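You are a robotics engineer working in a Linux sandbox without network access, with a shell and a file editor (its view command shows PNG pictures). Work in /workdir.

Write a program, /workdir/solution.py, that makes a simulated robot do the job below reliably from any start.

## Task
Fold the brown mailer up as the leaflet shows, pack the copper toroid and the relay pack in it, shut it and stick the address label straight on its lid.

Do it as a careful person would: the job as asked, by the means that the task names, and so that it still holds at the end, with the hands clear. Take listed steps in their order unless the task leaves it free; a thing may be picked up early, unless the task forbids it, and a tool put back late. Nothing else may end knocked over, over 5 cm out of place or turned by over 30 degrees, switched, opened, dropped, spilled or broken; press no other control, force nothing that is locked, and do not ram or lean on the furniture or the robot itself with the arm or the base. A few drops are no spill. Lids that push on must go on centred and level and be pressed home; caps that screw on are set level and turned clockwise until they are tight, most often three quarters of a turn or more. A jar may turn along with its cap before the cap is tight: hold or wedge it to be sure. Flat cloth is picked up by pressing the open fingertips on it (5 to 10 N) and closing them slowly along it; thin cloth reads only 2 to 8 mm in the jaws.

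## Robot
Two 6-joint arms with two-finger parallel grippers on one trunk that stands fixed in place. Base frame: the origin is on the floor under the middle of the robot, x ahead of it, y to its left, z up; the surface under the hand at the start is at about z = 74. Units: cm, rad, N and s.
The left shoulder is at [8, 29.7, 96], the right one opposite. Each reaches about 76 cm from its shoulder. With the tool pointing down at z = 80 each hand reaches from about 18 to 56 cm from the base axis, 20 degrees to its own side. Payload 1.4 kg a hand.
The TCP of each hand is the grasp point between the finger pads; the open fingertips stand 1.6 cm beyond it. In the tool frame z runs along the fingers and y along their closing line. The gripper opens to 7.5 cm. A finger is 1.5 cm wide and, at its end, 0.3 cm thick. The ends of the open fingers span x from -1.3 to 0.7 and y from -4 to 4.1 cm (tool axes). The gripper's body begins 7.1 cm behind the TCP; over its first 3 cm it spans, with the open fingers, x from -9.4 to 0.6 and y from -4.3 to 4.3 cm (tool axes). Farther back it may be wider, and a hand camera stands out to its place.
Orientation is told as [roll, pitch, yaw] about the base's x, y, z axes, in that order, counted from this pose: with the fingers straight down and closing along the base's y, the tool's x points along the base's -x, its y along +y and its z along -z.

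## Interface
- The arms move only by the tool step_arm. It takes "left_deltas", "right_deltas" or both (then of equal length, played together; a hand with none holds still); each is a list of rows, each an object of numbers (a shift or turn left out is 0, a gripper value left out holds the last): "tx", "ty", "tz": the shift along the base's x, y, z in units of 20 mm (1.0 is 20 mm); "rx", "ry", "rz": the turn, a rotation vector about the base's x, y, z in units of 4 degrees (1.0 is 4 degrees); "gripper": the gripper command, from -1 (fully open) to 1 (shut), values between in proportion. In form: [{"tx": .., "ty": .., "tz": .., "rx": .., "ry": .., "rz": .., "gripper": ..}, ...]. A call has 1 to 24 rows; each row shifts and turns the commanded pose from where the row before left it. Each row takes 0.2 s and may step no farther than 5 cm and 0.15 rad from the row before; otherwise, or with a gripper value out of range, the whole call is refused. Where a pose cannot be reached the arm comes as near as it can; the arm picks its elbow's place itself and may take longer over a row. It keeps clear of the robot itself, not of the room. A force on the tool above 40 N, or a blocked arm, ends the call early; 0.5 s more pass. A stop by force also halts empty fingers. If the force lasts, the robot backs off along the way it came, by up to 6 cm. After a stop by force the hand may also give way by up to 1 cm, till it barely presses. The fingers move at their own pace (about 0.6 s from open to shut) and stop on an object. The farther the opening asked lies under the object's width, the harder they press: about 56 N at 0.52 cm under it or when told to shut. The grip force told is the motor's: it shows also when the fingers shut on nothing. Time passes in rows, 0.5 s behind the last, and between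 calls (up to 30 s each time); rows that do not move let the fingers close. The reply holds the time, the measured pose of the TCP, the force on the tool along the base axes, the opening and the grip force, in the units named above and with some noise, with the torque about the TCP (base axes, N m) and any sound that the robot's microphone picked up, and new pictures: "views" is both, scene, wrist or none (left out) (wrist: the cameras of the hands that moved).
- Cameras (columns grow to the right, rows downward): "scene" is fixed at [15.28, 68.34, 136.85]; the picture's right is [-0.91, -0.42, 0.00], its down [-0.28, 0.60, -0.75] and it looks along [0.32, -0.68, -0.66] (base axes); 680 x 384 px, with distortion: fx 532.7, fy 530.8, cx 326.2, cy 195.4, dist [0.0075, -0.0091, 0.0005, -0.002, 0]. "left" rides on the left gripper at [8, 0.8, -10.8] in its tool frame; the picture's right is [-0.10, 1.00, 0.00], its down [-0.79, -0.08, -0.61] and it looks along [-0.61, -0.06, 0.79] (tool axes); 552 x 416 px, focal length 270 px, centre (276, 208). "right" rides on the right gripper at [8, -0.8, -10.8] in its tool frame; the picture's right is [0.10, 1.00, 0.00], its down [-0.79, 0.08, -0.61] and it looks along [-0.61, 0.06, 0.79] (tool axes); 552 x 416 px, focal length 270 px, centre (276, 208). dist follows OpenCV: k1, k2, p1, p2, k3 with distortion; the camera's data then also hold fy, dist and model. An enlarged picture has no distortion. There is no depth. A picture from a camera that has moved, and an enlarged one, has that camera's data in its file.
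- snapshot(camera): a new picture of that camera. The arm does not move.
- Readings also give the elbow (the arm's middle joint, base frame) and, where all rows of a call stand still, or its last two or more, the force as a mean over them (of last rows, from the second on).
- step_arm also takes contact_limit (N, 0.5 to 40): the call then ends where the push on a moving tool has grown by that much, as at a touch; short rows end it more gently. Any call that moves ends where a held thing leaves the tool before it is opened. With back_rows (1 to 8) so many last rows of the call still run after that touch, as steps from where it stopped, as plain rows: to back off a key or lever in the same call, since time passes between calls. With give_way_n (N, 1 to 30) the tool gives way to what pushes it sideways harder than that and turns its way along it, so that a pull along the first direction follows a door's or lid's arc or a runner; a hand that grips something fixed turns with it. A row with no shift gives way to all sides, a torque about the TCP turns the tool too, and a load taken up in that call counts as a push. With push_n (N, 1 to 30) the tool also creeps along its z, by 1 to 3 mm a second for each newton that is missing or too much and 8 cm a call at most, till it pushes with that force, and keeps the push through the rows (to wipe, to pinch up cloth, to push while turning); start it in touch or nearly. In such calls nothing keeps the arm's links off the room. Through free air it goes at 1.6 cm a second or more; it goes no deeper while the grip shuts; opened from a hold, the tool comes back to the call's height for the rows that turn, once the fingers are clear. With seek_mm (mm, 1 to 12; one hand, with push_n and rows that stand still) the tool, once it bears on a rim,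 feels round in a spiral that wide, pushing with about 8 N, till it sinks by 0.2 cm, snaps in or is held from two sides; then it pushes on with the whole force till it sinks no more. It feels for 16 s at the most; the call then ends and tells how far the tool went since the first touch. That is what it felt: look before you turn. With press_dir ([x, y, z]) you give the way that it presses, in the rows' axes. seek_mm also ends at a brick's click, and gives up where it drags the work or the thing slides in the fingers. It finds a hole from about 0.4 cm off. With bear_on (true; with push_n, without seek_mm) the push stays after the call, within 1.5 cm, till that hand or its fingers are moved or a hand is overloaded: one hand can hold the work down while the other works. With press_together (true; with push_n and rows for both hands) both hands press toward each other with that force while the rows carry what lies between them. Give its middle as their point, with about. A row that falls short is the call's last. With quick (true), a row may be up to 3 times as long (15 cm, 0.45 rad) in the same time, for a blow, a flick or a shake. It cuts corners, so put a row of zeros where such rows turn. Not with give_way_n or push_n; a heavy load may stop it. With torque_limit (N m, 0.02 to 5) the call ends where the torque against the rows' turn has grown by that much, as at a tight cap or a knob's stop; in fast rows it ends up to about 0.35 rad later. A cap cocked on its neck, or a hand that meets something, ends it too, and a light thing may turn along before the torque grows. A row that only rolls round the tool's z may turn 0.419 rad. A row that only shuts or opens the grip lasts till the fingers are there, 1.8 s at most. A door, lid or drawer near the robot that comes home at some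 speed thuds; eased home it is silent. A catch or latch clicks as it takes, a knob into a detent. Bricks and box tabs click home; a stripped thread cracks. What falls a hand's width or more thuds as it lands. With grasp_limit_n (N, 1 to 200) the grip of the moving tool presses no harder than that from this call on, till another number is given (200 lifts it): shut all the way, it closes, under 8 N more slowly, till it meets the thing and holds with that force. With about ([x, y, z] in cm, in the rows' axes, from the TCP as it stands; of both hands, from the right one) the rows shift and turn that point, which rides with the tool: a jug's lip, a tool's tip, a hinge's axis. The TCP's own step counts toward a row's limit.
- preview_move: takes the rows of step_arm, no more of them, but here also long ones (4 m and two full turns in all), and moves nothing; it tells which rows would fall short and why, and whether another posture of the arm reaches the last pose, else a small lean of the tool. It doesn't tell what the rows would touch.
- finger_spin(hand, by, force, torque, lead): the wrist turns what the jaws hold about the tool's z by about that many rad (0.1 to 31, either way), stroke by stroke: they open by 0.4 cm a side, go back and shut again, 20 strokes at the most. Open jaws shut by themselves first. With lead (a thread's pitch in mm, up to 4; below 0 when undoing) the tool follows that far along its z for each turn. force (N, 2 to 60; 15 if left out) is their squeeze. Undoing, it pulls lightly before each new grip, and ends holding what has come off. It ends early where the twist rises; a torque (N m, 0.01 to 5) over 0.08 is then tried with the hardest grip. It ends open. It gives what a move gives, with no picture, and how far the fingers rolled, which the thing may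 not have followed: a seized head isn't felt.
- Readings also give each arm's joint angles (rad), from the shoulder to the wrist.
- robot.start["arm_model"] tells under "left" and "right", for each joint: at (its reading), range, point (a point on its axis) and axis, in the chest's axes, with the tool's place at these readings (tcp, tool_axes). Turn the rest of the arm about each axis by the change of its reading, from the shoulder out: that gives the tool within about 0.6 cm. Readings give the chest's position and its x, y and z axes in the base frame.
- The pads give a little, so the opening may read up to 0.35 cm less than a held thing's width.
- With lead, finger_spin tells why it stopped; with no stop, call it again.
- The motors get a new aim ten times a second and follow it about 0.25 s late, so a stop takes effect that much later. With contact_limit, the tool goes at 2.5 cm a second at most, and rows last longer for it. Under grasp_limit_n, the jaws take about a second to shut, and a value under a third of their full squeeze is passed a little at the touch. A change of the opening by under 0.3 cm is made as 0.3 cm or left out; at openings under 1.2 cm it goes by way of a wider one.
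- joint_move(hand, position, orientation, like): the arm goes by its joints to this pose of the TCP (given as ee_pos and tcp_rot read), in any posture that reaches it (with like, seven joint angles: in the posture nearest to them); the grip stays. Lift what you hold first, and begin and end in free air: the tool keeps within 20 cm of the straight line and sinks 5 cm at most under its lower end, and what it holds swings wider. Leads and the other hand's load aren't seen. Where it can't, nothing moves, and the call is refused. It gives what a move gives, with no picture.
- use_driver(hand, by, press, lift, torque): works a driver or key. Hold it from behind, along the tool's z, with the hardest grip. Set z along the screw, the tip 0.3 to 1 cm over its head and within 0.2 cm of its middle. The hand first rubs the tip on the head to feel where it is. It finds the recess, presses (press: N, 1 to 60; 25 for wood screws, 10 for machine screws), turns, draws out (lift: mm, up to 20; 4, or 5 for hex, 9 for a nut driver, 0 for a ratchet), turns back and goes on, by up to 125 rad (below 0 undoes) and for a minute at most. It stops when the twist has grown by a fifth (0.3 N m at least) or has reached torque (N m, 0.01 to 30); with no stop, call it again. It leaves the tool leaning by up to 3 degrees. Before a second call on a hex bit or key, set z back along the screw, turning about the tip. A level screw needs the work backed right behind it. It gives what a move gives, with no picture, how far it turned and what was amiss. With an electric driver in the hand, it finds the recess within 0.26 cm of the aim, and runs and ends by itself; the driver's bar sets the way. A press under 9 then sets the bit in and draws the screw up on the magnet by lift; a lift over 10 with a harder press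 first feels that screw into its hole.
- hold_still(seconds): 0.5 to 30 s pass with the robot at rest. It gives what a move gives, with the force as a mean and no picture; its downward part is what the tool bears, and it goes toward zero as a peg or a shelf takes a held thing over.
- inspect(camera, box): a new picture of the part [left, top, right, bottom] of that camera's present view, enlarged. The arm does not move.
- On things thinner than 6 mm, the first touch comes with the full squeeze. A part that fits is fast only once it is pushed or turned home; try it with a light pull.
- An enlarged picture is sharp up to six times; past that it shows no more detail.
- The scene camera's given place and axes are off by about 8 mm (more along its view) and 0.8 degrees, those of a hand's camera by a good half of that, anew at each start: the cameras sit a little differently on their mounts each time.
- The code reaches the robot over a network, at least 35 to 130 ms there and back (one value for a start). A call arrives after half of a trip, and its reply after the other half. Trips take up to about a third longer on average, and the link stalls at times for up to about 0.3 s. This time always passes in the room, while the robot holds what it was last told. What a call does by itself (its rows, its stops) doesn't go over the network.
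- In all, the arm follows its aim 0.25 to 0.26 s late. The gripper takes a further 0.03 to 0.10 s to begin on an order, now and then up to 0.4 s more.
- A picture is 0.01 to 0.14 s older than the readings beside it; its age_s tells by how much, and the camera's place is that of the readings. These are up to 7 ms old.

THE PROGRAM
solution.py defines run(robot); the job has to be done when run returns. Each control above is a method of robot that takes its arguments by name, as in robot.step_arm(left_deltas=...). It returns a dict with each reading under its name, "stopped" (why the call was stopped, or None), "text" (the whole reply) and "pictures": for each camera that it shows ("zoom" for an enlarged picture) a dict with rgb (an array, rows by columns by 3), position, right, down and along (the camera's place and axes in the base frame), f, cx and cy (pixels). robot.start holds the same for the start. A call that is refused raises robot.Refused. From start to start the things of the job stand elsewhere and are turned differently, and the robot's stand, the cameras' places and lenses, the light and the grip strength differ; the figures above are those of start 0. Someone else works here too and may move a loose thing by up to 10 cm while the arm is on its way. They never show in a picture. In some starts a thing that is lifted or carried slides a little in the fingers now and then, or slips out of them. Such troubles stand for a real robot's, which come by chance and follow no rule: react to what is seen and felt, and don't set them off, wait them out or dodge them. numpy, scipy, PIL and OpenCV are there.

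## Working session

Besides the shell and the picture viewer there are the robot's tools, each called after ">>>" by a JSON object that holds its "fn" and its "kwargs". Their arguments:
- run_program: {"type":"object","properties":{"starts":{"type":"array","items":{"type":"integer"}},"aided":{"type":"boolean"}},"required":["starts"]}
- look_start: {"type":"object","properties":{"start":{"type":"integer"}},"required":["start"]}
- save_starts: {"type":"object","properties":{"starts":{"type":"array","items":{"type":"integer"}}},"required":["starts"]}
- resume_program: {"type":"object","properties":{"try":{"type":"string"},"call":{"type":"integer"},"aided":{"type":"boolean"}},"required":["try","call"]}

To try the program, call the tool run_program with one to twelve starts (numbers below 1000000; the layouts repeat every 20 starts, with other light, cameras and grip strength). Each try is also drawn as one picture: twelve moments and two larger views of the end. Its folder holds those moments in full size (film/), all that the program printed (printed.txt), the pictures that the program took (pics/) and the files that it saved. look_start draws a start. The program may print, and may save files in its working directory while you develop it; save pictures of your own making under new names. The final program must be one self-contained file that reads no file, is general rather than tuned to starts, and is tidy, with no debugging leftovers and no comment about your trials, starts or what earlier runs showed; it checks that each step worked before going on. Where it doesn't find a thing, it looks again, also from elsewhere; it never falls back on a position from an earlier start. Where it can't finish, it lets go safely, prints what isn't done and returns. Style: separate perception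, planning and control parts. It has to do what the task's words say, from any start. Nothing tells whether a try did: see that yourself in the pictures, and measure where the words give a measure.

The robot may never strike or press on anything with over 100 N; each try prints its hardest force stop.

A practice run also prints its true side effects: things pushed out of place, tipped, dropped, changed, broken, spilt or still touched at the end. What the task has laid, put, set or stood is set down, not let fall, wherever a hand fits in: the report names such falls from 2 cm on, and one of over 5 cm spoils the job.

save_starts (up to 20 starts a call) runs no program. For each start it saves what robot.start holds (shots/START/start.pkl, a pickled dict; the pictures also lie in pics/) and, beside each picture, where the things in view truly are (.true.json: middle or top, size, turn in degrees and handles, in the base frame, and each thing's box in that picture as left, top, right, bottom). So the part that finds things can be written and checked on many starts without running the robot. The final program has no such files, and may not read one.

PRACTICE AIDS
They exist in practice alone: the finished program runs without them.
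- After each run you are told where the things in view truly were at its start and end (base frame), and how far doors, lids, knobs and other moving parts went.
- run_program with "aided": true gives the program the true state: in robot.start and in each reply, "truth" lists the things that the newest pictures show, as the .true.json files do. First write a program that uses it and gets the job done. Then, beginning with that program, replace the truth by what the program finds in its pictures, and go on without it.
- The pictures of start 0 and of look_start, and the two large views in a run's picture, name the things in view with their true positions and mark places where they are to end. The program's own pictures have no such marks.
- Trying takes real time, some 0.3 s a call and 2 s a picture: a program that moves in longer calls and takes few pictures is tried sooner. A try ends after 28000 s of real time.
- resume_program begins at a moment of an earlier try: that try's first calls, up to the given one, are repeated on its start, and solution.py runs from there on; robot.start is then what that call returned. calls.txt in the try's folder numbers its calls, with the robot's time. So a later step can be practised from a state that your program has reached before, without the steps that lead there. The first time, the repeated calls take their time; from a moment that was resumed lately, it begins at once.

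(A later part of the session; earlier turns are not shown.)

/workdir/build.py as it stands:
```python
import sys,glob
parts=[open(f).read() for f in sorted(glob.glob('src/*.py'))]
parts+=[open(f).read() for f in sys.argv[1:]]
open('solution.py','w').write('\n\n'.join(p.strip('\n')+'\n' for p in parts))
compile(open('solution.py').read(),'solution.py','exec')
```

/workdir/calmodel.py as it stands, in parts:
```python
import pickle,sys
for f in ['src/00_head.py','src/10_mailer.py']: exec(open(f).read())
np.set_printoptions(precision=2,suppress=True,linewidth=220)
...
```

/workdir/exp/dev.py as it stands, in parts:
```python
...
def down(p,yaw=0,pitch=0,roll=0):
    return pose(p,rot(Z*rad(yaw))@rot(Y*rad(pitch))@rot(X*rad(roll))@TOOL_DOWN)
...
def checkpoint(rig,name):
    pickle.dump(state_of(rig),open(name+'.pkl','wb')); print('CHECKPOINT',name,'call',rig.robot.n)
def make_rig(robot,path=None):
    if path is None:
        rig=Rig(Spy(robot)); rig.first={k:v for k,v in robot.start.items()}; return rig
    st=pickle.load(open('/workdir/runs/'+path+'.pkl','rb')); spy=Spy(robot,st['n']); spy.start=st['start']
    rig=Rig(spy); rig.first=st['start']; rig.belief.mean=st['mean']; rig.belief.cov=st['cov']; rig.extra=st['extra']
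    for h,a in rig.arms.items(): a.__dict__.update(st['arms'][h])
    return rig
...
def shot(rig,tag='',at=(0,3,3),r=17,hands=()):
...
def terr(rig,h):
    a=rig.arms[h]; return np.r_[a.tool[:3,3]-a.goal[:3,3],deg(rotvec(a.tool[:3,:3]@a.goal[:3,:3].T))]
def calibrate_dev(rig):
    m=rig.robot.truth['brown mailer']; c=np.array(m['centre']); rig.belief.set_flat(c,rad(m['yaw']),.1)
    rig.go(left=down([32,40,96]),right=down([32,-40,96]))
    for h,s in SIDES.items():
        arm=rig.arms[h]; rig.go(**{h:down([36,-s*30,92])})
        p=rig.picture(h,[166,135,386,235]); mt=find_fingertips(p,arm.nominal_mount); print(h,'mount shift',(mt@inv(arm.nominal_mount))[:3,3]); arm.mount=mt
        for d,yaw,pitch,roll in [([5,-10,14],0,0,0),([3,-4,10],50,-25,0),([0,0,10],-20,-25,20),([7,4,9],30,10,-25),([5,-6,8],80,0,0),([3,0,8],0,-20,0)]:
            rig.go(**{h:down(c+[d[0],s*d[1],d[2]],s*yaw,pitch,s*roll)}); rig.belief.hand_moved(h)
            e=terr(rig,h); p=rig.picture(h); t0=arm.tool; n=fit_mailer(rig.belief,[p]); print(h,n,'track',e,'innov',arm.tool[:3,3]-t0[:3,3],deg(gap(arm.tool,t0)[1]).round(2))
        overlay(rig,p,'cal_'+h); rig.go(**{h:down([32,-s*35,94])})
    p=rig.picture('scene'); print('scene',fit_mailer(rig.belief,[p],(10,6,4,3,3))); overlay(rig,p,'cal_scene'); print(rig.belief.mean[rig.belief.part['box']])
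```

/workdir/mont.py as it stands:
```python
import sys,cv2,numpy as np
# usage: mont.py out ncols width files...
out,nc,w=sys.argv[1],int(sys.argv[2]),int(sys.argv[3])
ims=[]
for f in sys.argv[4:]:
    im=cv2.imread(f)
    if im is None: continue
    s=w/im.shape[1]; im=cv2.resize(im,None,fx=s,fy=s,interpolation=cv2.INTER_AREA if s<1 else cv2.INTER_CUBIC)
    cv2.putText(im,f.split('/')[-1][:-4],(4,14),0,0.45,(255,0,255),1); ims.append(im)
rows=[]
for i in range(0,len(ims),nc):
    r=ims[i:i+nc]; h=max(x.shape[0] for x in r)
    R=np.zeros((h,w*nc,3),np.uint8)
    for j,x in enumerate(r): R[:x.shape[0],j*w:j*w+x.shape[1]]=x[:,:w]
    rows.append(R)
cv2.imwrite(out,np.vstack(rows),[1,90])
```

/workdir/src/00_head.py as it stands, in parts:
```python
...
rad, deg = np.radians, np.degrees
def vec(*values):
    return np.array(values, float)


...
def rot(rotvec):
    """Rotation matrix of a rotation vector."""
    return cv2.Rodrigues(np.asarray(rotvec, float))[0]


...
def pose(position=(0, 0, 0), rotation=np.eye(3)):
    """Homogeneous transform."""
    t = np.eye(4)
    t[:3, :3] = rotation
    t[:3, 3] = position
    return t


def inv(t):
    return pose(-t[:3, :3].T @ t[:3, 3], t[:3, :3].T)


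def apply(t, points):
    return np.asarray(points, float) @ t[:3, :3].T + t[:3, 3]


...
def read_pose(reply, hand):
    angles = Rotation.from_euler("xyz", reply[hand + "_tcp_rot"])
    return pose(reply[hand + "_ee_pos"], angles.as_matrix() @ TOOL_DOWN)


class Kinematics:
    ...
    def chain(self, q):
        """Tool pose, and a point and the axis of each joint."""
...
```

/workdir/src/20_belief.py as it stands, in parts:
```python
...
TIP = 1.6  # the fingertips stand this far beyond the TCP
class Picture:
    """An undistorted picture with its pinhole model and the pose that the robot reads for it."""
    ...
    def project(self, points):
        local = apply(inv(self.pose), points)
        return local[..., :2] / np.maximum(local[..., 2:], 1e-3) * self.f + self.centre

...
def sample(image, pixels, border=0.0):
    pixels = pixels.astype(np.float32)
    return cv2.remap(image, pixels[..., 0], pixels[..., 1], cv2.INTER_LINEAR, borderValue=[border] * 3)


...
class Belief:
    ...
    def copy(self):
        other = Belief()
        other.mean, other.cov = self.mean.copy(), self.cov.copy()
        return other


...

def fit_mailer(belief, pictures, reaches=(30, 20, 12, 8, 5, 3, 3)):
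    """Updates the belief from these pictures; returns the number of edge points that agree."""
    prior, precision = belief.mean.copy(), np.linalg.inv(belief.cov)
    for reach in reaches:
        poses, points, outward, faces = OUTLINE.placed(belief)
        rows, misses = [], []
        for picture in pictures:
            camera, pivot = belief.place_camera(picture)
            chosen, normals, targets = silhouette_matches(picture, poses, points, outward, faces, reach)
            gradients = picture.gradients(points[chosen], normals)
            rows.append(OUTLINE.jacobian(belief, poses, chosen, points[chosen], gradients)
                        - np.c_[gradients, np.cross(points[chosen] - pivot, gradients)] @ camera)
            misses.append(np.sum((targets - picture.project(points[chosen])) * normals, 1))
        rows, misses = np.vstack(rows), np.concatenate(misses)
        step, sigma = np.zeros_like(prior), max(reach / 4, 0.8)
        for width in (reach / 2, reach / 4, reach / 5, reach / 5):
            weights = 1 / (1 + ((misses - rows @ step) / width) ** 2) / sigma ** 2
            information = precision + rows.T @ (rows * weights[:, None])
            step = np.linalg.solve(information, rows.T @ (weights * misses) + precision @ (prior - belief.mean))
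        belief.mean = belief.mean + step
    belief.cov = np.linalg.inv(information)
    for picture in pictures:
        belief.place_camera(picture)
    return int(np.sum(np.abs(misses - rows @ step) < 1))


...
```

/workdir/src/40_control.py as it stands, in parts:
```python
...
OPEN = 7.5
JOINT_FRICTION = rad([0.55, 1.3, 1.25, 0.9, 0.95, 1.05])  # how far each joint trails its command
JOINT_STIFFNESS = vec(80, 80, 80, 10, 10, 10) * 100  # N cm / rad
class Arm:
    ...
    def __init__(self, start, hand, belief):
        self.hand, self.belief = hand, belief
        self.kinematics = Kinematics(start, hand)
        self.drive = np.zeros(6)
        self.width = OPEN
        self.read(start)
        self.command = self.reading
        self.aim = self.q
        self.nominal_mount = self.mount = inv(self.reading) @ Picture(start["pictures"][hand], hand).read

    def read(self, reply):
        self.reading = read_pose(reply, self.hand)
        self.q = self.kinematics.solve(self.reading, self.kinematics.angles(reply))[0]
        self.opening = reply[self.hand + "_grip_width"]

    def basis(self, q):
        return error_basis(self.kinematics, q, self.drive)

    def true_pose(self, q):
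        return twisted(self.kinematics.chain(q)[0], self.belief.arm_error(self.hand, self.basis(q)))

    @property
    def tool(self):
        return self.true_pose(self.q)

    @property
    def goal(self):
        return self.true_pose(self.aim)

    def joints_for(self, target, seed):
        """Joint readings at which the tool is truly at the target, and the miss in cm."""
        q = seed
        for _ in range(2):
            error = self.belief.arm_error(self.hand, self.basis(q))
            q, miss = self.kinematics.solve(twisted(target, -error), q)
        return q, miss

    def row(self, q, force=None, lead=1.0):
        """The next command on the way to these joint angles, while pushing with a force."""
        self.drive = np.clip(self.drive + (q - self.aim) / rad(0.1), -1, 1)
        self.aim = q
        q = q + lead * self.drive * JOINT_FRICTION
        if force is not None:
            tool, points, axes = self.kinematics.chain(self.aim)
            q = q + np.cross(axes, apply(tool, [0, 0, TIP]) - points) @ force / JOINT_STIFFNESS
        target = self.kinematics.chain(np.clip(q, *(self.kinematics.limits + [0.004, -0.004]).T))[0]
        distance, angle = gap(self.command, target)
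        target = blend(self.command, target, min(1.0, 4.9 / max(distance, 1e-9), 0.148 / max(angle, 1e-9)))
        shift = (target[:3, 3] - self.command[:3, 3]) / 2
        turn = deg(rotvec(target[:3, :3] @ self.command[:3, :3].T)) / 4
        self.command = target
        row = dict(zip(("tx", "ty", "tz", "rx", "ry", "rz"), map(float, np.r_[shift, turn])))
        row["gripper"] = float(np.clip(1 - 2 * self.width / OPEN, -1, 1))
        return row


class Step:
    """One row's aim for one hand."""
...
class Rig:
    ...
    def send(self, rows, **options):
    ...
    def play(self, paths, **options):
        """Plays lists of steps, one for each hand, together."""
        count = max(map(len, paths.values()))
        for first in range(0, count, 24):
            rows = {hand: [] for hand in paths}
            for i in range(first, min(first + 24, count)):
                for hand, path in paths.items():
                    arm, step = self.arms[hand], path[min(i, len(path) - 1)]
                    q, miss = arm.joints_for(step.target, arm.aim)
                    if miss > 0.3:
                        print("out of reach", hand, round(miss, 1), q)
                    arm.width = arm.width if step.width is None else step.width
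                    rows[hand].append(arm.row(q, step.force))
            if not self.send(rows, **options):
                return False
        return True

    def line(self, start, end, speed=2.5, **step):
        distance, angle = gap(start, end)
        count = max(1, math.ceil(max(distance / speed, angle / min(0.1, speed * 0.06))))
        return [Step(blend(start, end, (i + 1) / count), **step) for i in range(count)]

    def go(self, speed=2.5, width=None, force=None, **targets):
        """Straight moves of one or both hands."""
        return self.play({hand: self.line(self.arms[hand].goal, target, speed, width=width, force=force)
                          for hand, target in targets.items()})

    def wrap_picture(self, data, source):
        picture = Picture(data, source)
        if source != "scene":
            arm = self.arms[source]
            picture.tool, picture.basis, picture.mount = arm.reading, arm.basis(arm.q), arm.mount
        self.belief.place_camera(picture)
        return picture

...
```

>>> {"fn": "run_program", "kwargs": {"starts": [0], "aided": true}}

```text
start 0: the program ran to its end; ended at 80 s after 54 calls; force stops 2, the hardest at 41 N; side effects: none; picture: runs/008_start0/film.png
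truly, at the start (base frame, cm): brown mailer middle [30.8, 9.6, 74.1], turned -117.0 degrees; copper toroid middle [30.2, 29.4, 74.8], turned 84.0 degrees; brown mailer inside top [31.1, 9.4, 74.3], turned -117.0 degrees; relay pack middle [48.2, 26.7, 74.8], turned -68.0 degrees; address label middle [40.0, -22.6, 81.6], turned -54.0 degrees; brown mailer right wall top middle [24.2, -3.6, 74.1], turned to -0.0 degrees (shut 90.0, open 0.0); brown mailer right outer wall middle [25.6, -0.8, 74.1], turned to -0.0 degrees (shut 90.0, open 0.0); brown mailer right inner wall middle [22.8, -6.4, 74.1], turned to -0.0 degrees (shut 90.0, open 0.0); brown mailer right back ear middle [32.6, -3.0, 74.1], turned to 0.0 degrees (shut 90.0, open 0.0); brown mailer right front ear middle [19.7, 3.5, 74.1], turned to -0.0 degrees (shut 90.0, open 0.0); brown mailer right lid wing middle [39.4, -5.6, 74.1], turned to 0.0 degrees (shut 90.0, open 0.0); brown mailer back wall middle [37.4, 6.3, 74.1], turned to -0.0 degrees (shut 90.0, open 0.0); brown mailer front wall middle [24.2, 12.9, 74.1], turned to 0.0 degrees (shut 90.0, open 0.0); brown mailer lid middle [43.8, 3.1, 74.1], turned to -0.0 degrees (shut 90.0, open 0.0); brown mailer left front ear middle [29.0, 22.1, 74.1], turned to -0.0 degrees (shut 90.0, open 0.0); label feeder middle [44.6, -19.2, 77.7], turned -54.0 degrees
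truly, at the end (base frame, cm): brown mailer middle [30.6, 9.7, 74.2], turned -115.0 degrees; copper toroid middle [30.2, 29.4, 74.8], turned 84.0 degrees; brown mailer inside top [31.0, 9.5, 74.3], turned -115.0 degrees; relay pack middle [48.2, 26.7, 74.8], turned -68.0 degrees; address label middle [40.0, -22.5, 81.5], turned -54.0 degrees; brown mailer left inner wall middle [38.2, 25.8, 74.2], turned to -0.0 degrees (shut 90.0, open 0.0); brown mailer left wall top middle [36.9, 23.1, 74.2], turned to -0.0 degrees (shut 90.0, open 0.0); brown mailer left front ear middle [28.6, 22.2, 74.2], turned to 0.0 degrees (shut 90.0, open 0.0); label feeder middle [44.6, -19.2, 77.7], turned -54.0 degrees; brown mailer left outer wall middle [35.6, 20.2, 74.2], turned to 0.0 degrees (shut 90.0, open 0.0); brown mailer left back ear middle [41.6, 16.1, 74.2], turned to 0.0 degrees (shut 90.0, open 0.0); brown mailer front wall middle [24.0, 12.8, 74.2], turned to 0.0 degrees (shut 90.0, open 0.0); brown mailer left lid wing middle [47.9, 12.3, 74.2], turned to -0.0 degrees (shut 90.0, open 0.0); brown mailer right inner wall middle [23.0, -6.4, 74.2], turned to -0.0 degrees (shut 90.0, open 0.0); brown mailer back wall middle [37.3, 6.6, 74.2], turned to 0.0 degrees (shut 90.0, open 0.0); brown mailer right lid wing middle [39.6, -5.3, 74.2], turned to 0.0 degrees (shut 90.0, open 0.0)
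truly, parts that move: brown mailer right wall top turns from 90 (shut) to 0 (open) degrees: -0 at the start, -0 to -0 on the way, -0 at the end; brown mailer right outer wall turns from 90 (shut) to 0 (open) degrees: -0 at the start, -0 to -0 on the way, 0 at the end; brown mailer right inner wall turns from 90 (shut) to 0 (open) degrees: -0 at the start, -0 to -0 on the way, -0 at the end; brown mailer right back ear turns from 90 (shut) to 0 (open) degrees: 0 at the start, 0 to 0 on the way, 0 at the end; brown mailer right front ear turns from 90 (shut) to 0 (open) degrees: -0 at the start, -0 to -0 on the way, 0 at the end; brown mailer right lid wing turns from 90 (shut) to 0 (open) degrees: 0 at the start, 0 to 0 on the way, 0 at the end; brown mailer back wall turns from 90 (shut) to 0 (open) degrees: -0 at the start, -0 to -0 on the way, 0 at the end; brown mailer front wall turns from 90 (shut) to 0 (open) degrees: 0 at the start, 0 to 0 on the way, 0 at the end
ht 28.2 [ 0.92  2.06  0.03  1.54  1.57 -0.42]
out of reach right 28.2 [ 0.91  2.06  0.03  1.54  1.54 -0.52]
stopped: stopped in row 7 (right hand): the arm was blocked (hand on something outside); the commanded pose is now the measured one
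right 77 track [ 0.  0.  0.  0.  0. -0.] innov [0.16 0.19 0.42] 0.65
right 166 track [-0.84 -0.56 -1.48 -2.54  1.78 -1.09] innov [-0.   -0.04 -0.12] 0.13
scene 257
[30.73  9.63 74.   -0.    0.   -2.04]
CHECKPOINT cal call 32
left [-0.17 -0.71  0.02 -0.42 -0.96  0.46]
left 0 tip z [0.02 0.02 0.02 0.02] [-0.49 -0.69  0.12 -0.5  -0.17  0.7 ] [2.4, 0.1, 4.9]
left 2 tip z [-0.01 -0.01 -0.01 -0.01] [-0.5  -0.7   0.09 -0.5  -0.17  0.7 ] [1.4, 0.5, 7.8]
left 4 tip z [-0.04 -0.04 -0.04 -0.04] [-0.5  -0.69  0.06 -0.5  -0.17  0.82] [2.0, 0.2, 8.9]
left 8 tip z [-0.09 -0.09 -0.09 -0.09] [-0.51 -0.66  0.01 -0.44 -0.16  0.76] [1.1, 0.0, 12.9]
left [-0.02 -1.23 -0.28 -1.87 -0.73  1.76]
left 0 tip z [0.04 0.04 0.25 0.25] [-0.58 -0.81  0.24 -1.58  0.07  2.1 ] [-1.0, -1.4, 6.4]
left 2 tip z [0.02 0.01 0.22 0.22] [-0.58 -0.8   0.21 -1.58  0.07  2.1 ] [0.4, -1.4, 7.8]
left 4 tip z [-0.01 -0.02  0.19  0.19] [-0.58 -0.75  0.19 -1.58  0.07  2.1 ] [-1.8, -1.6, 8.9]
left 8 tip z [-0.06 -0.06  0.14  0.13] [-0.58 -0.74  0.14 -1.47  0.09  2.1 ] [0.6, -1.2, 13.2]
stopped: stopped in row 9 (right hand): the force on the tool passed its limit at 40 N (the readings are from after the stop); the commanded pose is now the measured one
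right [ 0.  0.  0.  0. -0.  0.]
right 0 tip z [5.36 5.23 5.36 5.23] [-3.05 -3.48  5.38 -6.04  6.9  -0.18] [-11.7, -12.1, 24.6]
right 2 tip z [5.34 5.21 5.34 5.21] [-3.04 -3.48  5.36 -6.04  6.9  -0.18] [-8.1, -10.9, 27.4]
right 4 tip z [5.32 5.19 5.32 5.19] [-3.05 -3.48  5.33 -6.22  7.18 -0.16] [-9.8, -11.4, 29.1]
right 8 tip z [5.1  4.96 5.1  4.96] [-3.15 -3.51  5.11 -6.22  7.46 -0.15] [-9.8, -10.8, 32.8]
right [ -3.14  -6.84   3.05 -12.85   7.17  -1.14]
right 0 tip z [5.35 5.22 7.01 6.88] [ -3.16  -6.78   6.17 -12.73   6.63  -1.08] [-1.9, -16.8, 32.2]
right 2 tip z [5.26 5.13 6.92 6.8 ] [ -3.17  -6.77   6.08 -12.79   6.79  -1.06] [-4.5, -18.0, 31.9]
right 4 tip z [5.   4.86 6.67 6.53] [ -3.28  -6.79   5.81 -12.86   7.18  -0.91] [-5.0, -17.7, 33.2]
stopped: stopped in row 1 (right hand): the force on the tool passed its limit at 41 N (the readings are from after the stop); the commanded pose is now the measured one
right 8 tip z [5.79 5.66 7.58 7.45] [ 0.  0.  0. -0. -0.  0.] [-2.8, -1.8, 4.1]
/workdir/runs/008_start0 True
```

```bash
cd /workdir; grep -v "out of reach" runs/008_start0/printed.txt | head -18; R=runs/008_start0; python3 mont.py v/a.jpg 3 520 $R/cal_*.png
```

```text
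left mount shift [-0.06 -0.07 -0.11]
left 163 track [-0.19 -0.42 -0.16 -0.8   0.41 -0.68] innov [0.02 0.27 0.04] 6.65
left 187 track [-0.68  0.18 -0.35  0.61  1.27  0.36] innov [ 0.09  0.26 -0.22] 0.78
left 198 track [-0.4   0.18 -0.29  0.79  0.45 -1.44] innov [-0.07  0.32 -0.21] 0.99
left 141 track [ 0.34 -0.71 -0.25 -1.64 -1.31  0.03] innov [ 0.01 -0.06 -0.08] 0.44
left 166 track [-0.4   0.38 -0.23  0.72  0.57  1.42] innov [-0.07 -0.25  0.08] 0.42
left 182 track [-0.26  0.12 -0.34  0.88  0.65 -1.54] innov [-0.03  0.   -0.07] 0.13
right mount shift [-0.43 -0.1   0.64]
right 173 track [-0.29  0.55  0.05  1.31  0.53  0.91] innov [ 0.12 -0.74 -0.11] 3.63
right 169 track [-0.49 -0.33 -0.68 -1.04  1.2   0.16] innov [-0.02 -0.59 -0.52] 1.35
right 183 track [-0.3   0.06 -0.42 -0.5   0.39  0.85] innov [ 0.07 -0.14 -0.18] 0.23
right 126 track [-0.31 -0.1  -0.52 -0.21  0.46  0.01] innov [-0.24 -0.27 -0.2 ] 0.45
stopped: stopped in row 7 (right hand): the arm was blocked (hand on something outside); the commanded pose is now the measured one
right 77 track [ 0.  0.  0.  0.  0. -0.] innov [0.16 0.19 0.42] 0.65
right 166 track [-0.84 -0.56 -1.48 -2.54  1.78 -1.09] innov [-0.   -0.04 -0.12] 0.13
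scene 257
[30.73  9.63 74.   -0.    0.   -2.04]
CHECKPOINT cal call 32
```

View /workdir/v/a.jpg

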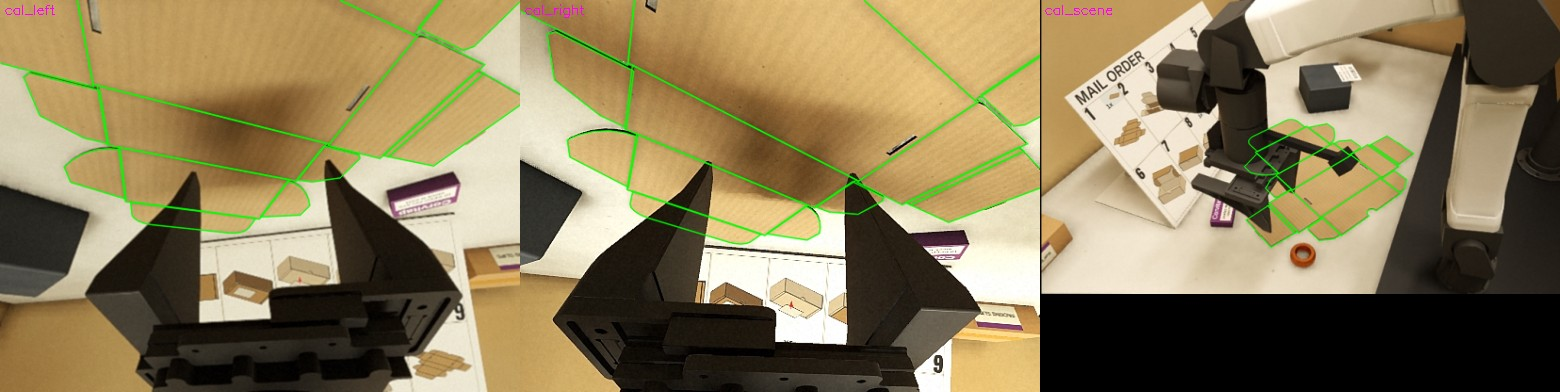

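```bash
cd /workdir; cat > exp/e4.py <<'E'
def run(robot):
    global JOINT_FRICTION
    rig=make_rig(robot); a=rig.arms['right']; rig.go(left=down([32,40,96]),right=down([36,-5,86]))
    F0=JOINT_FRICTION.copy(); rng=np.random.default_rng(0); log=[]
    def mv(dq,n,hold=0):
        q0=a.aim; rows=[a.row(q0+dq*(i+1)/n) for i in range(n)]+[a.row(q0+dq) for i in range(hold)]
        rig.send({'right':rows}); return deg(a.q-a.aim)
    for ff in (0,1):
        JOINT_FRICTION=F0*ff
        for amp,n in ((6,2),(6,8),(2,4),(.5,2)):
            d=rad(amp)*vec(1,-1,1,-1,1,1)
            for s in (1,-1):
                e=mv(s*d,n); e2=mv(0*d,1); e3=mv(0*d,10)
                print(ff,amp,n,s,'ahead',e*np.sign(s*d),e2*np.sign(s*d),e3*np.sign(s*d))
E
python3 build.py exp/dev.py exp/e4.py
```

```text
(no output)
```

>>> {"fn": "run_program", "kwargs": {"starts": [19]}}

```text
start 19: the program ran to its end; ended at 81 s after 49 calls; force stops 0; side effects: none; picture: runs/009_start19/film.png
truly, at the start (base frame, cm): brown mailer middle [30.3, -0.6, 74.1], turned -69.0 degrees; copper toroid middle [32.9, 25.7, 74.8], turned -103.0 degrees; brown mailer inside top [30.7, -0.5, 74.3], turned -69.0 degrees; relay pack middle [41.0, 26.3, 74.8], turned -147.0 degrees; address label middle [34.3, -40.2, 81.6], turned -53.0 degrees; brown mailer right front ear middle [27.3, -12.9, 74.1], turned to -0.0 degrees (shut 90.0, open 0.0); brown mailer right outer wall middle [34.5, -11.5, 74.1], turned to -0.0 degrees (shut 90.0, open 0.0); brown mailer right wall top middle [35.6, -14.5, 74.1], turned to -0.0 degrees (shut 90.0, open 0.0); brown mailer right inner wall middle [36.6, -17.3, 74.1], turned to -0.0 degrees (shut 90.0, open 0.0); brown mailer left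 back ear middle [33.4, 11.7, 74.1], turned to 0.0 degrees (shut 90.0, open 0.0); brown mailer left wall top middle [25.1, 13.2, 74.1], turned to -0.0 degrees (shut 90.0, open 0.0); brown mailer right back ear middle [40.8, -7.9, 74.1], turned to 0.0 degrees (shut 90.0, open 0.0); brown mailer left inner wall middle [24.0, 16.1, 74.1], turned to -0.0 degrees (shut 90.0, open 0.0); brown mailer left outer wall middle [26.2, 10.3, 74.1], turned to -0.0 degrees (shut 90.0, open 0.0); brown mailer front wall middle [23.5, -3.2, 74.1], turned to 0.0 degrees (shut 90.0, open 0.0); brown mailer left lid wing middle [40.5, 13.6, 74.1], turned to 0.0 degrees (shut 90.0, open 0.0)
truly, at the end (base frame, cm): brown mailer middle [30.3, -0.6, 74.1], turned -69.0 degrees; copper toroid middle [32.9, 25.7, 74.8], turned -103.0 degrees; brown mailer inside top [30.7, -0.5, 74.3], turned -69.0 degrees; relay pack middle [41.0, 26.3, 74.8], turned -147.0 degrees; address label middle [34.3, -40.2, 81.6], turned -53.0 degrees; brown mailer right back ear middle [40.8, -7.9, 74.1], turned to 0.0 degrees (shut 90.0, open 0.0); brown mailer right outer wall middle [34.5, -11.5, 74.1], turned to -0.0 degrees (shut 90.0, open 0.0); brown mailer back wall middle [37.2, 2.0, 74.1], turned to -0.0 degrees (shut 90.0, open 0.0); brown mailer right wall top middle [35.6, -14.5, 74.1], turned to -0.0 degrees (shut 90.0, open 0.0); brown mailer right lid wing middle [47.4, -4.6, 74.1], turned to 0.0 degrees (shut 90.0, open 0.0); brown mailer right inner wall middle [36.6, -17.3, 74.1], turned to -0.0 degrees (shut 90.0, open 0.0); brown mailer right front ear middle [27.3, -12.9, 74.1], turned to -0.0 degrees (shut 90.0, open 0.0); brown mailer lid middle [44.0, 4.5, 74.1], turned to -0.0 degrees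 (shut 90.0, open 0.0); brown mailer front wall middle [23.5, -3.2, 74.1], turned to 0.0 degrees (shut 90.0, open 0.0); brown mailer left back ear middle [33.4, 11.7, 74.1], turned to 0.0 degrees (shut 90.0, open 0.0); brown mailer tuck flap middle [50.3, 6.9, 74.1], turned to -0.0 degrees (shut 90.0, open 0.0)
truly, parts that move: brown mailer right front ear turns from 90 (shut) to 0 (open) degrees: -0 at the start, -0 to -0 on the way, -0 at the end; brown mailer right outer wall turns from 90 (shut) to 0 (open) degrees: -0 at the start, -0 to -0 on the way, -0 at the end; brown mailer right wall top turns from 90 (shut) to 0 (open) degrees: -0 at the start, -0 to -0 on the way, -0 at the end; brown mailer right inner wall turns from 90 (shut) to 0 (open) degrees: -0 at the start, -0 to -0 on the way, -0 at the end; brown mailer left back ear turns from 90 (shut) to 0 (open) degrees: 0 at the start, 0 to 0 on the way, 0 at the end; brown mailer left wall top turns from 90 (shut) to 0 (open) degrees: -0 at the start, -0 to -0 on the way, -0 at the end; brown mailer right back ear turns from 90 (shut) to 0 (open) degrees: 0 at the start, 0 to 0 on the way, 0 at the end; brown mailer left inner wall turns from 90 (shut) to 0 (open) degrees: -0 at the start, -0 to -0 on the way, -0 at the end
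0 6 2 1 ahead [-0.13 -1.   -0.07 -1.04 -1.46 -1.22] [-0.04 -0.95 -0.06 -0.53 -0.8  -0.59] [-0.03 -0.93 -0.05 -0.54 -0.8  -0.59]
0 6 2 -1 ahead [ 0.05 -1.62 -1.46 -1.53 -1.57 -1.13] [ 0.16 -1.65 -1.32 -0.8  -0.69 -0.52] [ 0.15 -1.62 -1.27 -0.78 -0.69 -0.53]
0 6 8 1 ahead [-0.43 -1.72 -0.63 -0.85 -1.07 -0.83] [-0.43 -1.63 -0.55 -0.66 -0.95 -0.67] [-0.43 -1.6  -0.5  -0.64 -0.95 -0.67]
0 6 8 -1 ahead [-0.35 -1.38 -0.95 -0.69 -0.98 -0.74] [-0.26 -1.37 -0.93 -0.59 -0.63 -0.66] [-0.25 -1.3  -0.82 -0.55 -0.63 -0.64]
0 2 4 1 ahead [-0.44 -0.66 -1.07 -0.96 -0.89 -0.75] [-0.46 -0.62 -0.95 -0.83 -0.86 -0.76] [-0.41 -0.66 -0.99 -0.89 -0.76 -0.71]
0 2 4 -1 ahead [-0.5  -1.29 -1.14 -0.83 -0.88 -0.78] [-0.33 -1.29 -1.13 -0.85 -0.47 -0.72] [-0.34 -1.35 -1.21 -0.96 -0.54 -0.73]
0 0.5 2 1 ahead [0.04 0.78 0.58 0.49 0.1  0.21] [0.05 0.77 0.55 0.48 0.1  0.22] [0.05 0.75 0.52 0.47 0.1  0.21]
0 0.5 2 -1 ahead [-0.35 -1.26 -1.03 -0.84 -0.58 -0.74] [-0.35 -1.26 -1.03 -0.84 -0.58 -0.74] [-0.31 -1.23 -0.93 -0.68 -0.51 -0.7 ]
1 6 2 1 ahead [ 0.58 -0.15  0.45 -0.74 -0.38  0.13] [ 0.62 -0.05  0.53  0.18  0.35  0.65] [ 0.61 -0.03  0.55  0.19  0.35  0.64]
1 6 2 -1 ahead [ 0.38 -0.1  -0.48 -1.01 -0.68 -0.42] [0.54 0.04 0.06 0.13 0.23 0.37] [0.54 0.1  0.17 0.19 0.23 0.36]
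1 6 8 1 ahead [ 0.02 -0.34  0.47 -0.13 -0.23  0.22] [ 0.07 -0.42  0.35  0.    0.09  0.26] [ 0.09 -0.38  0.39 -0.    0.09  0.28]
1 6 8 -1 ahead [0.41 0.15 0.52 0.02 0.1  0.12] [0.43 0.2  0.74 0.47 0.3  0.31] [0.43 0.25 0.84 0.52 0.3  0.32]
1 2 4 1 ahead [ 0.16 -0.82  0.1  -0.27  0.02  0.16] [ 0.2  -0.77  0.17 -0.22  0.35  0.38] [ 0.23 -0.76  0.16 -0.23  0.35  0.35]
1 2 4 -1 ahead [ 0.17 -0.33 -0.2  -0.17  0.13  0.06] [ 0.17 -0.01  0.38  0.36  0.33  0.4 ] [0.2  0.04 0.45 0.39 0.33 0.32]
1 0.5 2 1 ahead [ 0.21 -0.41  0.46 -0.09  0.3   0.22] [ 0.21 -0.49  0.44  0.18  0.31  0.33] [ 0.24 -0.37  0.59  0.3   0.38  0.36]
1 0.5 2 -1 ahead [0.18 0.05 0.69 0.39 0.04 0.07] [0.21 0.04 0.59 0.48 0.09 0.21] [0.22 0.08 0.65 0.51 0.09 0.22]
```

```bash
cd /workdir
cat > lay.py <<'E'
import pickle,json
for f in ['src/00_head.py','src/10_mailer.py','src/20_belief.py']: exec(open(f).read())
S=3.4; ims=[]
for i in range(20):
    st=pickle.load(open(f'shots/{i}/start.pkl','rb'))
    xs=np.arange(90,0,-1/S); ys=np.arange(55,-62,-1/S); YY,XX=np.meshgrid(ys,xs); W=np.stack([XX,YY,0*XX+74],-1)
    out=np.zeros(XX.shape+(3,),'u1')
    for c in ['left','right','scene']:
        p=Picture(st['pictures'][c],c); im=sample(p.rgb,p.project(W)); ok=im.max(2)>np.where(out.max(2)>90,90,out.max(2))
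        out[ok]=im[ok]
    out=out[...,::-1].copy()
    for x in range(10,90,10): cv2.line(out,(0,int((90-x)*S)),(8,int((90-x)*S)),(0,0,255)); cv2.putText(out,str(x),(9,int((90-x)*S)+4),0,.35,(0,0,255))
    cv2.putText(out,str(i),(360,20),0,.7,(255,0,255),2); ims.append(out)
cv2.imwrite('v/a.jpg',np.vstack([np.hstack(ims[r*5:r*5+5]) for r in range(4)]),[1,88])
E
python3 lay.py
```

```text
(no output)
```

View /workdir/v/a.jpg

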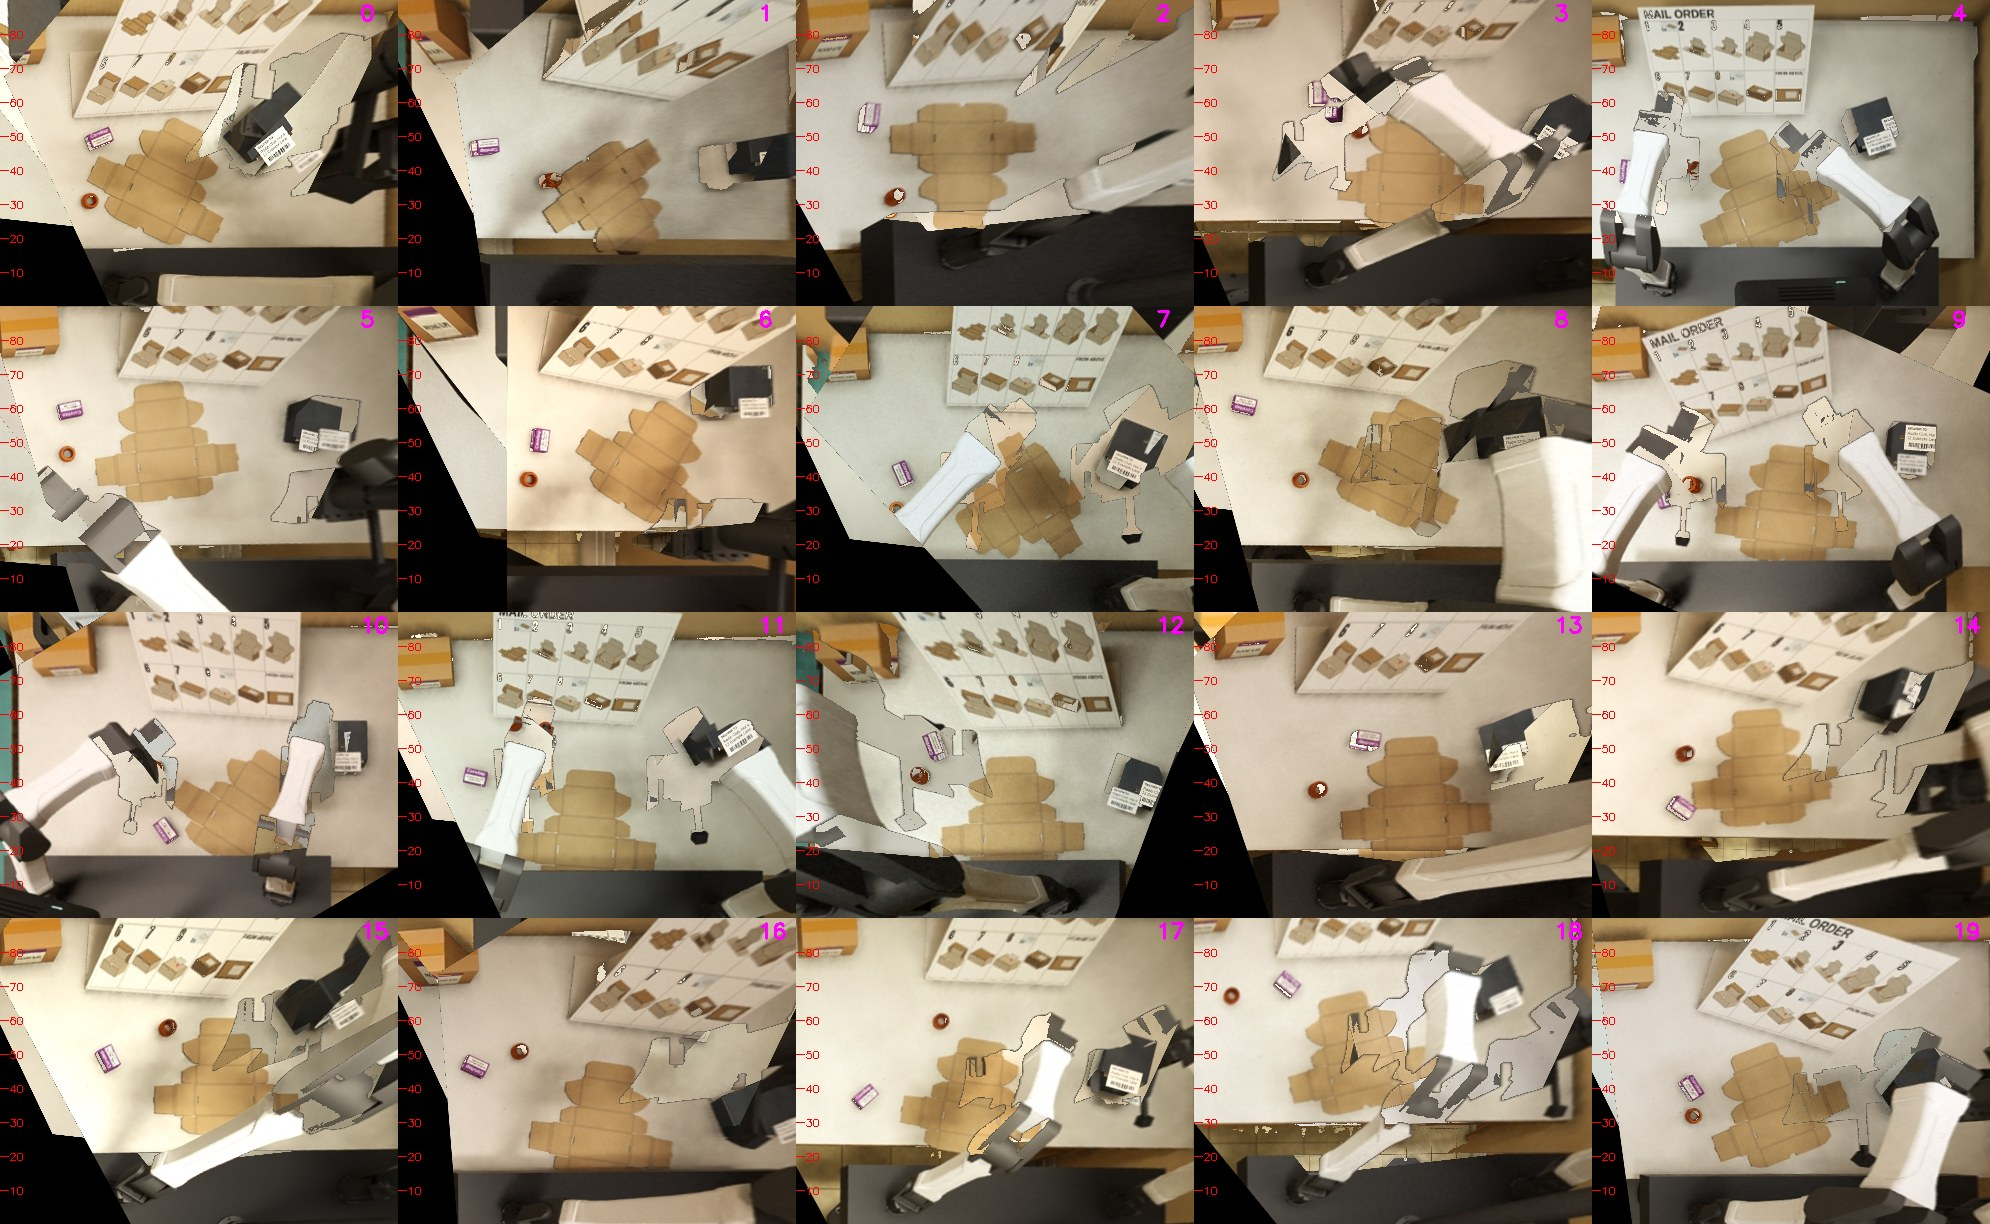

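```bash
cd /workdir
python3 - <<'E'
import re
s=open('src/40_control.py').read()
a=s.index('    def row(self'); b=s.index('        target = self.kinematics.chain(np.clip')
s=s[:a]+'''    def learn_friction(self):
        """After a move in free air: takes each joint's lag as its friction in that direction."""
        lag = (self.sent - self.q) * np.sign(self.drive)
        moved = (np.abs(self.drive) > 0.99) & (np.abs(self.q - self.q_before) > rad(0.15))
        side, joint = (self.drive > 0).astype(int)[moved], np.flatnonzero(moved)
        self.friction[side, joint] = np.clip(lag[moved], 0.2 * JOINT_FRICTION[moved], 2 * JOINT_FRICTION[moved])

    def correct(self):
        """Sets the leads so that the next row takes out what is left of the last move's error."""
        error = self.aim - self.q
        off = np.abs(error) > JOINT_SLACK
        onward = off & (error * self.drive > 0)
        self.trim = np.where(onward, np.clip(self.trim + 0.9 * error, -JOINT_FRICTION * 1.5, JOINT_FRICTION * 1.5),
                             np.where(off, 0, self.trim))
        self.drive = np.where(off, np.sign(error), self.drive)

    def row(self, q, force=None):
        """The next command on the way to these joint angles, while pushing with a force."""
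        drive = np.clip(self.drive + (q - self.aim) / rad(0.05), -1, 1)
        self.trim = np.where(drive * self.drive > 0, self.trim, 0) * np.exp(-np.abs(q - self.aim) / rad(15))
        self.drive, self.aim = drive, q
        q = q + 0.8 * drive * np.where(drive > 0, self.friction[1], self.friction[0]) + self.trim
        if force is not None:
            tool, points, axes = self.kinematics.chain(self.aim)
            q = q + np.cross(axes, apply(tool, [0, 0, TIP]) - points) @ force / JOINT_STIFFNESS
        self.sent = q
'''+s[b:]
s=s.replace("JOINT_FRICTION = rad([0.55, 1.3, 1.25, 0.9, 0.95, 1.05])","JOINT_SLACK = rad([0.06, 0.07, 0.08, 0.15, 0.15, 0.4])\nJOINT_FRICTION = rad([0.4, 1.2, 1.0, 0.75, 0.8, 0.8])")
s=s.replace("""        self.drive = np.zeros(6)
""","""        self.drive, self.trim, self.q = np.zeros(6), np.zeros(6), None
        self.friction = np.array([JOINT_FRICTION, JOINT_FRICTION])
""").replace("self.aim = self.q\n","self.aim = self.sent = self.q\n",1).replace("""        self.reading = read_pose(reply, self.hand)
""","""        self.reading, self.q_before = read_pose(reply, self.hand), self.q
""")
s=s.replace('''    def wrap_picture(''','''    def settle(self, *hands, within=0.08, tries=4):
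        """In free air: corrects the hands until their fingertips are where they were sent."""
        for attempt in range(tries):
            arms = [self.arms[hand] for hand in hands if self.arms[hand].miss > within]
            if not arms:
                break
            for arm in arms:
                if attempt:
                    arm.correct()
                else:
                    arm.learn_friction()
                    arm.trim = np.zeros(6)
            self.send({arm.hand: [arm.row(arm.aim) for _ in range(2)] for arm in arms})

    def wrap_picture(''')
s=s.replace('''    def joints_for(''','''    @property
    def miss(self):
        """How far the fingertips are from their aim."""
        tips = [[0, s * self.width / 2, TIP] for s in (-1, 1)]
        read, aimed = (apply(self.kinematics.chain(q)[0], tips) for q in (self.q, self.aim))
        return np.linalg.norm(read - aimed, axis=1).max()

    def joints_for(''')
s=s.replace('''                        print("out of reach", hand, round(miss, 1), q)
''','''                        raise RuntimeError(f"out of reach {hand} {miss:.1f} {q}")
''')
s=s.replace("def go(self, speed=2.5, width=None, force=None, **targets):","def go(self, speed=2.5, width=None, force=None, rest=0, **targets):").replace("""width=width, force=force)
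                          for""","""width=width, force=force)
                          + [Step(target, width, force)] * rest for""")
open('src/40_control.py','w').write(s)
s=open('exp/dev.py').read()
s=s.replace("([5,-6,8],80,0,0)","([3,-9,8],80,-10,0)").replace("s*yaw,pitch,s*roll)}); rig","s*yaw,pitch,s*roll)},rest=2); rig")
s+='''
def tp(rig,p,yaw=0,pitch=0,roll=0,at=(0,0,TIP),M=None):
    """tool pose with its point `at` on box-frame point p; yaw 0 = camera toward the front wall; pitch<0: points toward -x_tool side; """
    M=rig.belief.box if M is None else M
    R=M[:3,:3]@rot(Z*rad(90))@down(0,yaw,pitch,roll)[:3,:3]
    return pose(apply(M,p)-R@np.array(at,float),R)
def tipin(rig,h,at=(0,0,TIP),M=None):
    return apply(inv(rig.belief.box if M is None else M)@rig.arms[h].tool,at)
'''
open('exp/dev.py','w').write(s)
E
cat > exp/e5.py <<'E'
def run(robot):
    rig=make_rig(robot); calibrate_dev(rig); checkpoint(rig,'cal')
    rig.go(width=0,left=tp(rig,[-3,0,3],0,0,-15),right=tp(rig,[22,2,3]),rest=1)
    for i in range(1):
        print(terr(rig,'left'),terr(rig,'right')); n=rig.robot.n; rig.settle('left','right'); print(rig.robot.n-n,terr(rig,'left'),terr(rig,'right'))
    rig.go(speed=1,left=tp(rig,[-3,0,.15],0,0,-15)); rig.go(left=rig.arms['left'].goal,force=-Z*10); print(tipin(rig,'left'))
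    checkpoint(rig,'held')
    for roll in (0,15,30,45):
        P=lambda u,z: tp(rig,[u,2.5,z],0,0,roll)
        rig.go(right=P(21.6,1),rest=1); rig.settle('right'); print('roll',roll,tipin(rig,'right'))
        rig.go(speed=.5,right=P(21.6,0),force=-Z*2); print(tipin(rig,'right'))
        rig.go(speed=.3,right=P(19.9,0),force=-Z*2); print(tipin(rig,'right'),terr(rig,'right')); shot(rig,'push%d'%roll,(17,0,0),7)
        rig.go(speed=.3,right=P(19.5,2.5)); print(tipin(rig,'right')); shot(rig,'lift%d'%roll,(17,0,0),7)
        rig.go(right=P(24,2.5)); shot(rig,'free',(17,0,0),7)
E
python3 build.py exp/dev.py exp/e5.py
```

```text
(no output)
```

>>> {"fn": "run_program", "kwargs": {"starts": [14], "aided": true}}

```text
start 14: the program crashed; ended at 15 s after 9 calls; force stops 0; side effects: none; picture: runs/010_start14/film.png
truly, at the start (base frame, cm): brown mailer middle [38.2, 2.4, 74.1], turned -85.0 degrees; copper toroid middle [48.5, 26.3, 74.8], turned 20.0 degrees; brown mailer inside top [38.6, 2.4, 74.3], turned -85.0 degrees; relay pack middle [32.5, 27.2, 74.8], turned -124.0 degrees; address label middle [57.9, -29.0, 81.6], turned -109.0 degrees; brown mailer left wall top middle [36.9, 17.1, 74.1], turned to -0.0 degrees (shut 90.0, open 0.0); brown mailer left inner wall middle [36.7, 20.1, 74.1], turned to -0.0 degrees (shut 90.0, open 0.0); brown mailer left outer wall middle [37.2, 14.0, 74.1], turned to -0.0 degrees (shut 90.0, open 0.0); brown mailer right front ear middle [32.0, -8.7, 74.1], turned to -0.0 degrees (shut 90.0, open 0.0); brown mailer left front ear middle [30.2, 12.1, 74.1], turned to -0.0 degrees (shut 90.0, open 0.0); brown mailer front wall middle [31.0, 1.7, 74.1], turned to 0.0 degrees (shut 90.0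, open 0.0); brown mailer left back ear middle [44.5, 13.4, 74.1], turned to 0.0 degrees (shut 90.0, open 0.0); brown mailer right outer wall middle [39.3, -9.2, 74.1], turned to -0.0 degrees (shut 90.0, open 0.0); brown mailer right wall top middle [39.5, -12.4, 74.1], turned to -0.0 degrees (shut 90.0, open 0.0); brown mailer right inner wall middle [39.8, -15.4, 74.1], turned to -0.0 degrees (shut 90.0, open 0.0); brown mailer left lid wing middle [51.8, 13.3, 74.1], turned to 0.0 degrees (shut 90.0, open 0.0)
truly, at the end (base frame, cm): brown mailer middle [38.2, 2.4, 74.1], turned -85.0 degrees; copper toroid middle [48.5, 26.3, 74.8], turned 20.0 degrees; brown mailer inside top [38.6, 2.4, 74.3], turned -85.0 degrees; relay pack middle [32.5, 27.2, 74.8], turned -124.0 degrees; address label middle [57.9, -29.0, 81.6], turned -109.0 degrees; brown mailer front wall middle [31.0, 1.7, 74.1], turned to 0.0 degrees (shut 90.0, open 0.0); brown mailer back wall middle [45.6, 3.0, 74.1], turned to -0.0 degrees (shut 90.0, open 0.0); brown mailer left outer wall middle [37.2, 14.0, 74.1], turned to -0.0 degrees (shut 90.0, open 0.0); brown mailer left front ear middle [30.2, 12.1, 74.1], turned to -0.0 degrees (shut 90.0, open 0.0); brown mailer right outer wall middle [39.3, -9.2, 74.1], turned to -0.0 degrees (shut 90.0, open 0.0); brown mailer left back ear middle [44.5, 13.4, 74.1], turned to 0.0 degrees (shut 90.0, open 0.0); brown mailer right front ear middle [32.0, -8.7, 74.1], turned to -0.0 degrees (shut 90.0, open 0.0); brown mailer right back ear middle [46.3, -7.4, 74.1], turned to 0.0 degrees (shut 90.0, open 0.0); brown mailer left wall top middle [36.9, 17.1, 74.1], turned to -0.0 degrees (shut 90.0, open 0.0); brown mailer lid middle [52.7, 3.7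, 74.1], turned to -0.0 degrees (shut 90.0, open 0.0); brown mailer right wall top middle [39.5, -12.4, 74.1], turned to -0.0 degrees (shut 90.0, open 0.0)
truly, parts that move: brown mailer left wall top turns from 90 (shut) to 0 (open) degrees: -0 at the start, -0 to -0 on the way, -0 at the end; brown mailer left inner wall turns from 90 (shut) to 0 (open) degrees: -0 at the start, -0 to -0 on the way, -0 at the end; brown mailer left outer wall turns from 90 (shut) to 0 (open) degrees: -0 at the start, -0 to -0 on the way, -0 at the end; brown mailer right front ear turns from 90 (shut) to 0 (open) degrees: -0 at the start, -0 to -0 on the way, -0 at the end; brown mailer left front ear turns from 90 (shut) to 0 (open) degrees: -0 at the start, -0 to -0 on the way, -0 at the end; brown mailer front wall turns from 90 (shut) to 0 (open) degrees: 0 at the start, 0 to 0 on the way, 0 at the end; brown mailer left back ear turns from 90 (shut) to 0 (open) degrees: 0 at the start, 0 to 0 on the way, 0 at the end; brown mailer right outer wall turns from 90 (shut) to 0 (open) degrees: -0 at the start, -0 to -0 on the way, -0 at the end
left mount shift [-0.42 -0.16 -0.19]
left 161 track [-0.28 -0.29  0.01 -0.69  0.29 -0.17] innov [-0.15  0.33  0.17] 1.85
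left 198 track [-0.31  0.23 -0.56  0.71  0.95  0.28] innov [-0.15  0.54 -0.45] 0.49
left 170 track [-0.35  0.33 -0.54  0.87  1.12 -0.43] innov [-0.1   0.18 -0.15] 0.42
Traceback (most recent call last):
  File "solution.py", line 711, in run
    rig=make_rig(robot); calibrate_dev(rig); checkpoint(rig,'cal')
                         ~~~~~~~~~~~~~^^^^^
  File "solution.py", line 696, in calibrate_dev
    rig.go(**{h:down(c+[d[0],s*d[1],d[2]],s*yaw,pitch,s*roll)},rest=2); rig.belief.hand_moved(h)
    ~~~~~~^^^^^^^^^^^^^^^^^^^^^^^^^^^^^^^^^^^^^^^^^^^^^^^^^^^^^^^^^^^^
  File "solution.py", line 610, in go
    return self.play({hand: self.line(self.arms[hand].goal, target, speed, width=width, force=force)
           ~~~~~~~~~^^^^^^^^^^^^^^^^^^^^^^^^^^^^^^^^^^^^^^^^^^^^^^^^^^^^^^^^^^^^^^^^^^^^^^^^^^^^^^^^
  File "solution.py", line 596, in play
    raise RuntimeError(f"out of reach {hand} {miss:.1f} {q}")
RuntimeError: out of reach left 0.5 [0.76 1.34 0.26 1.54 1.86 0.46]
```

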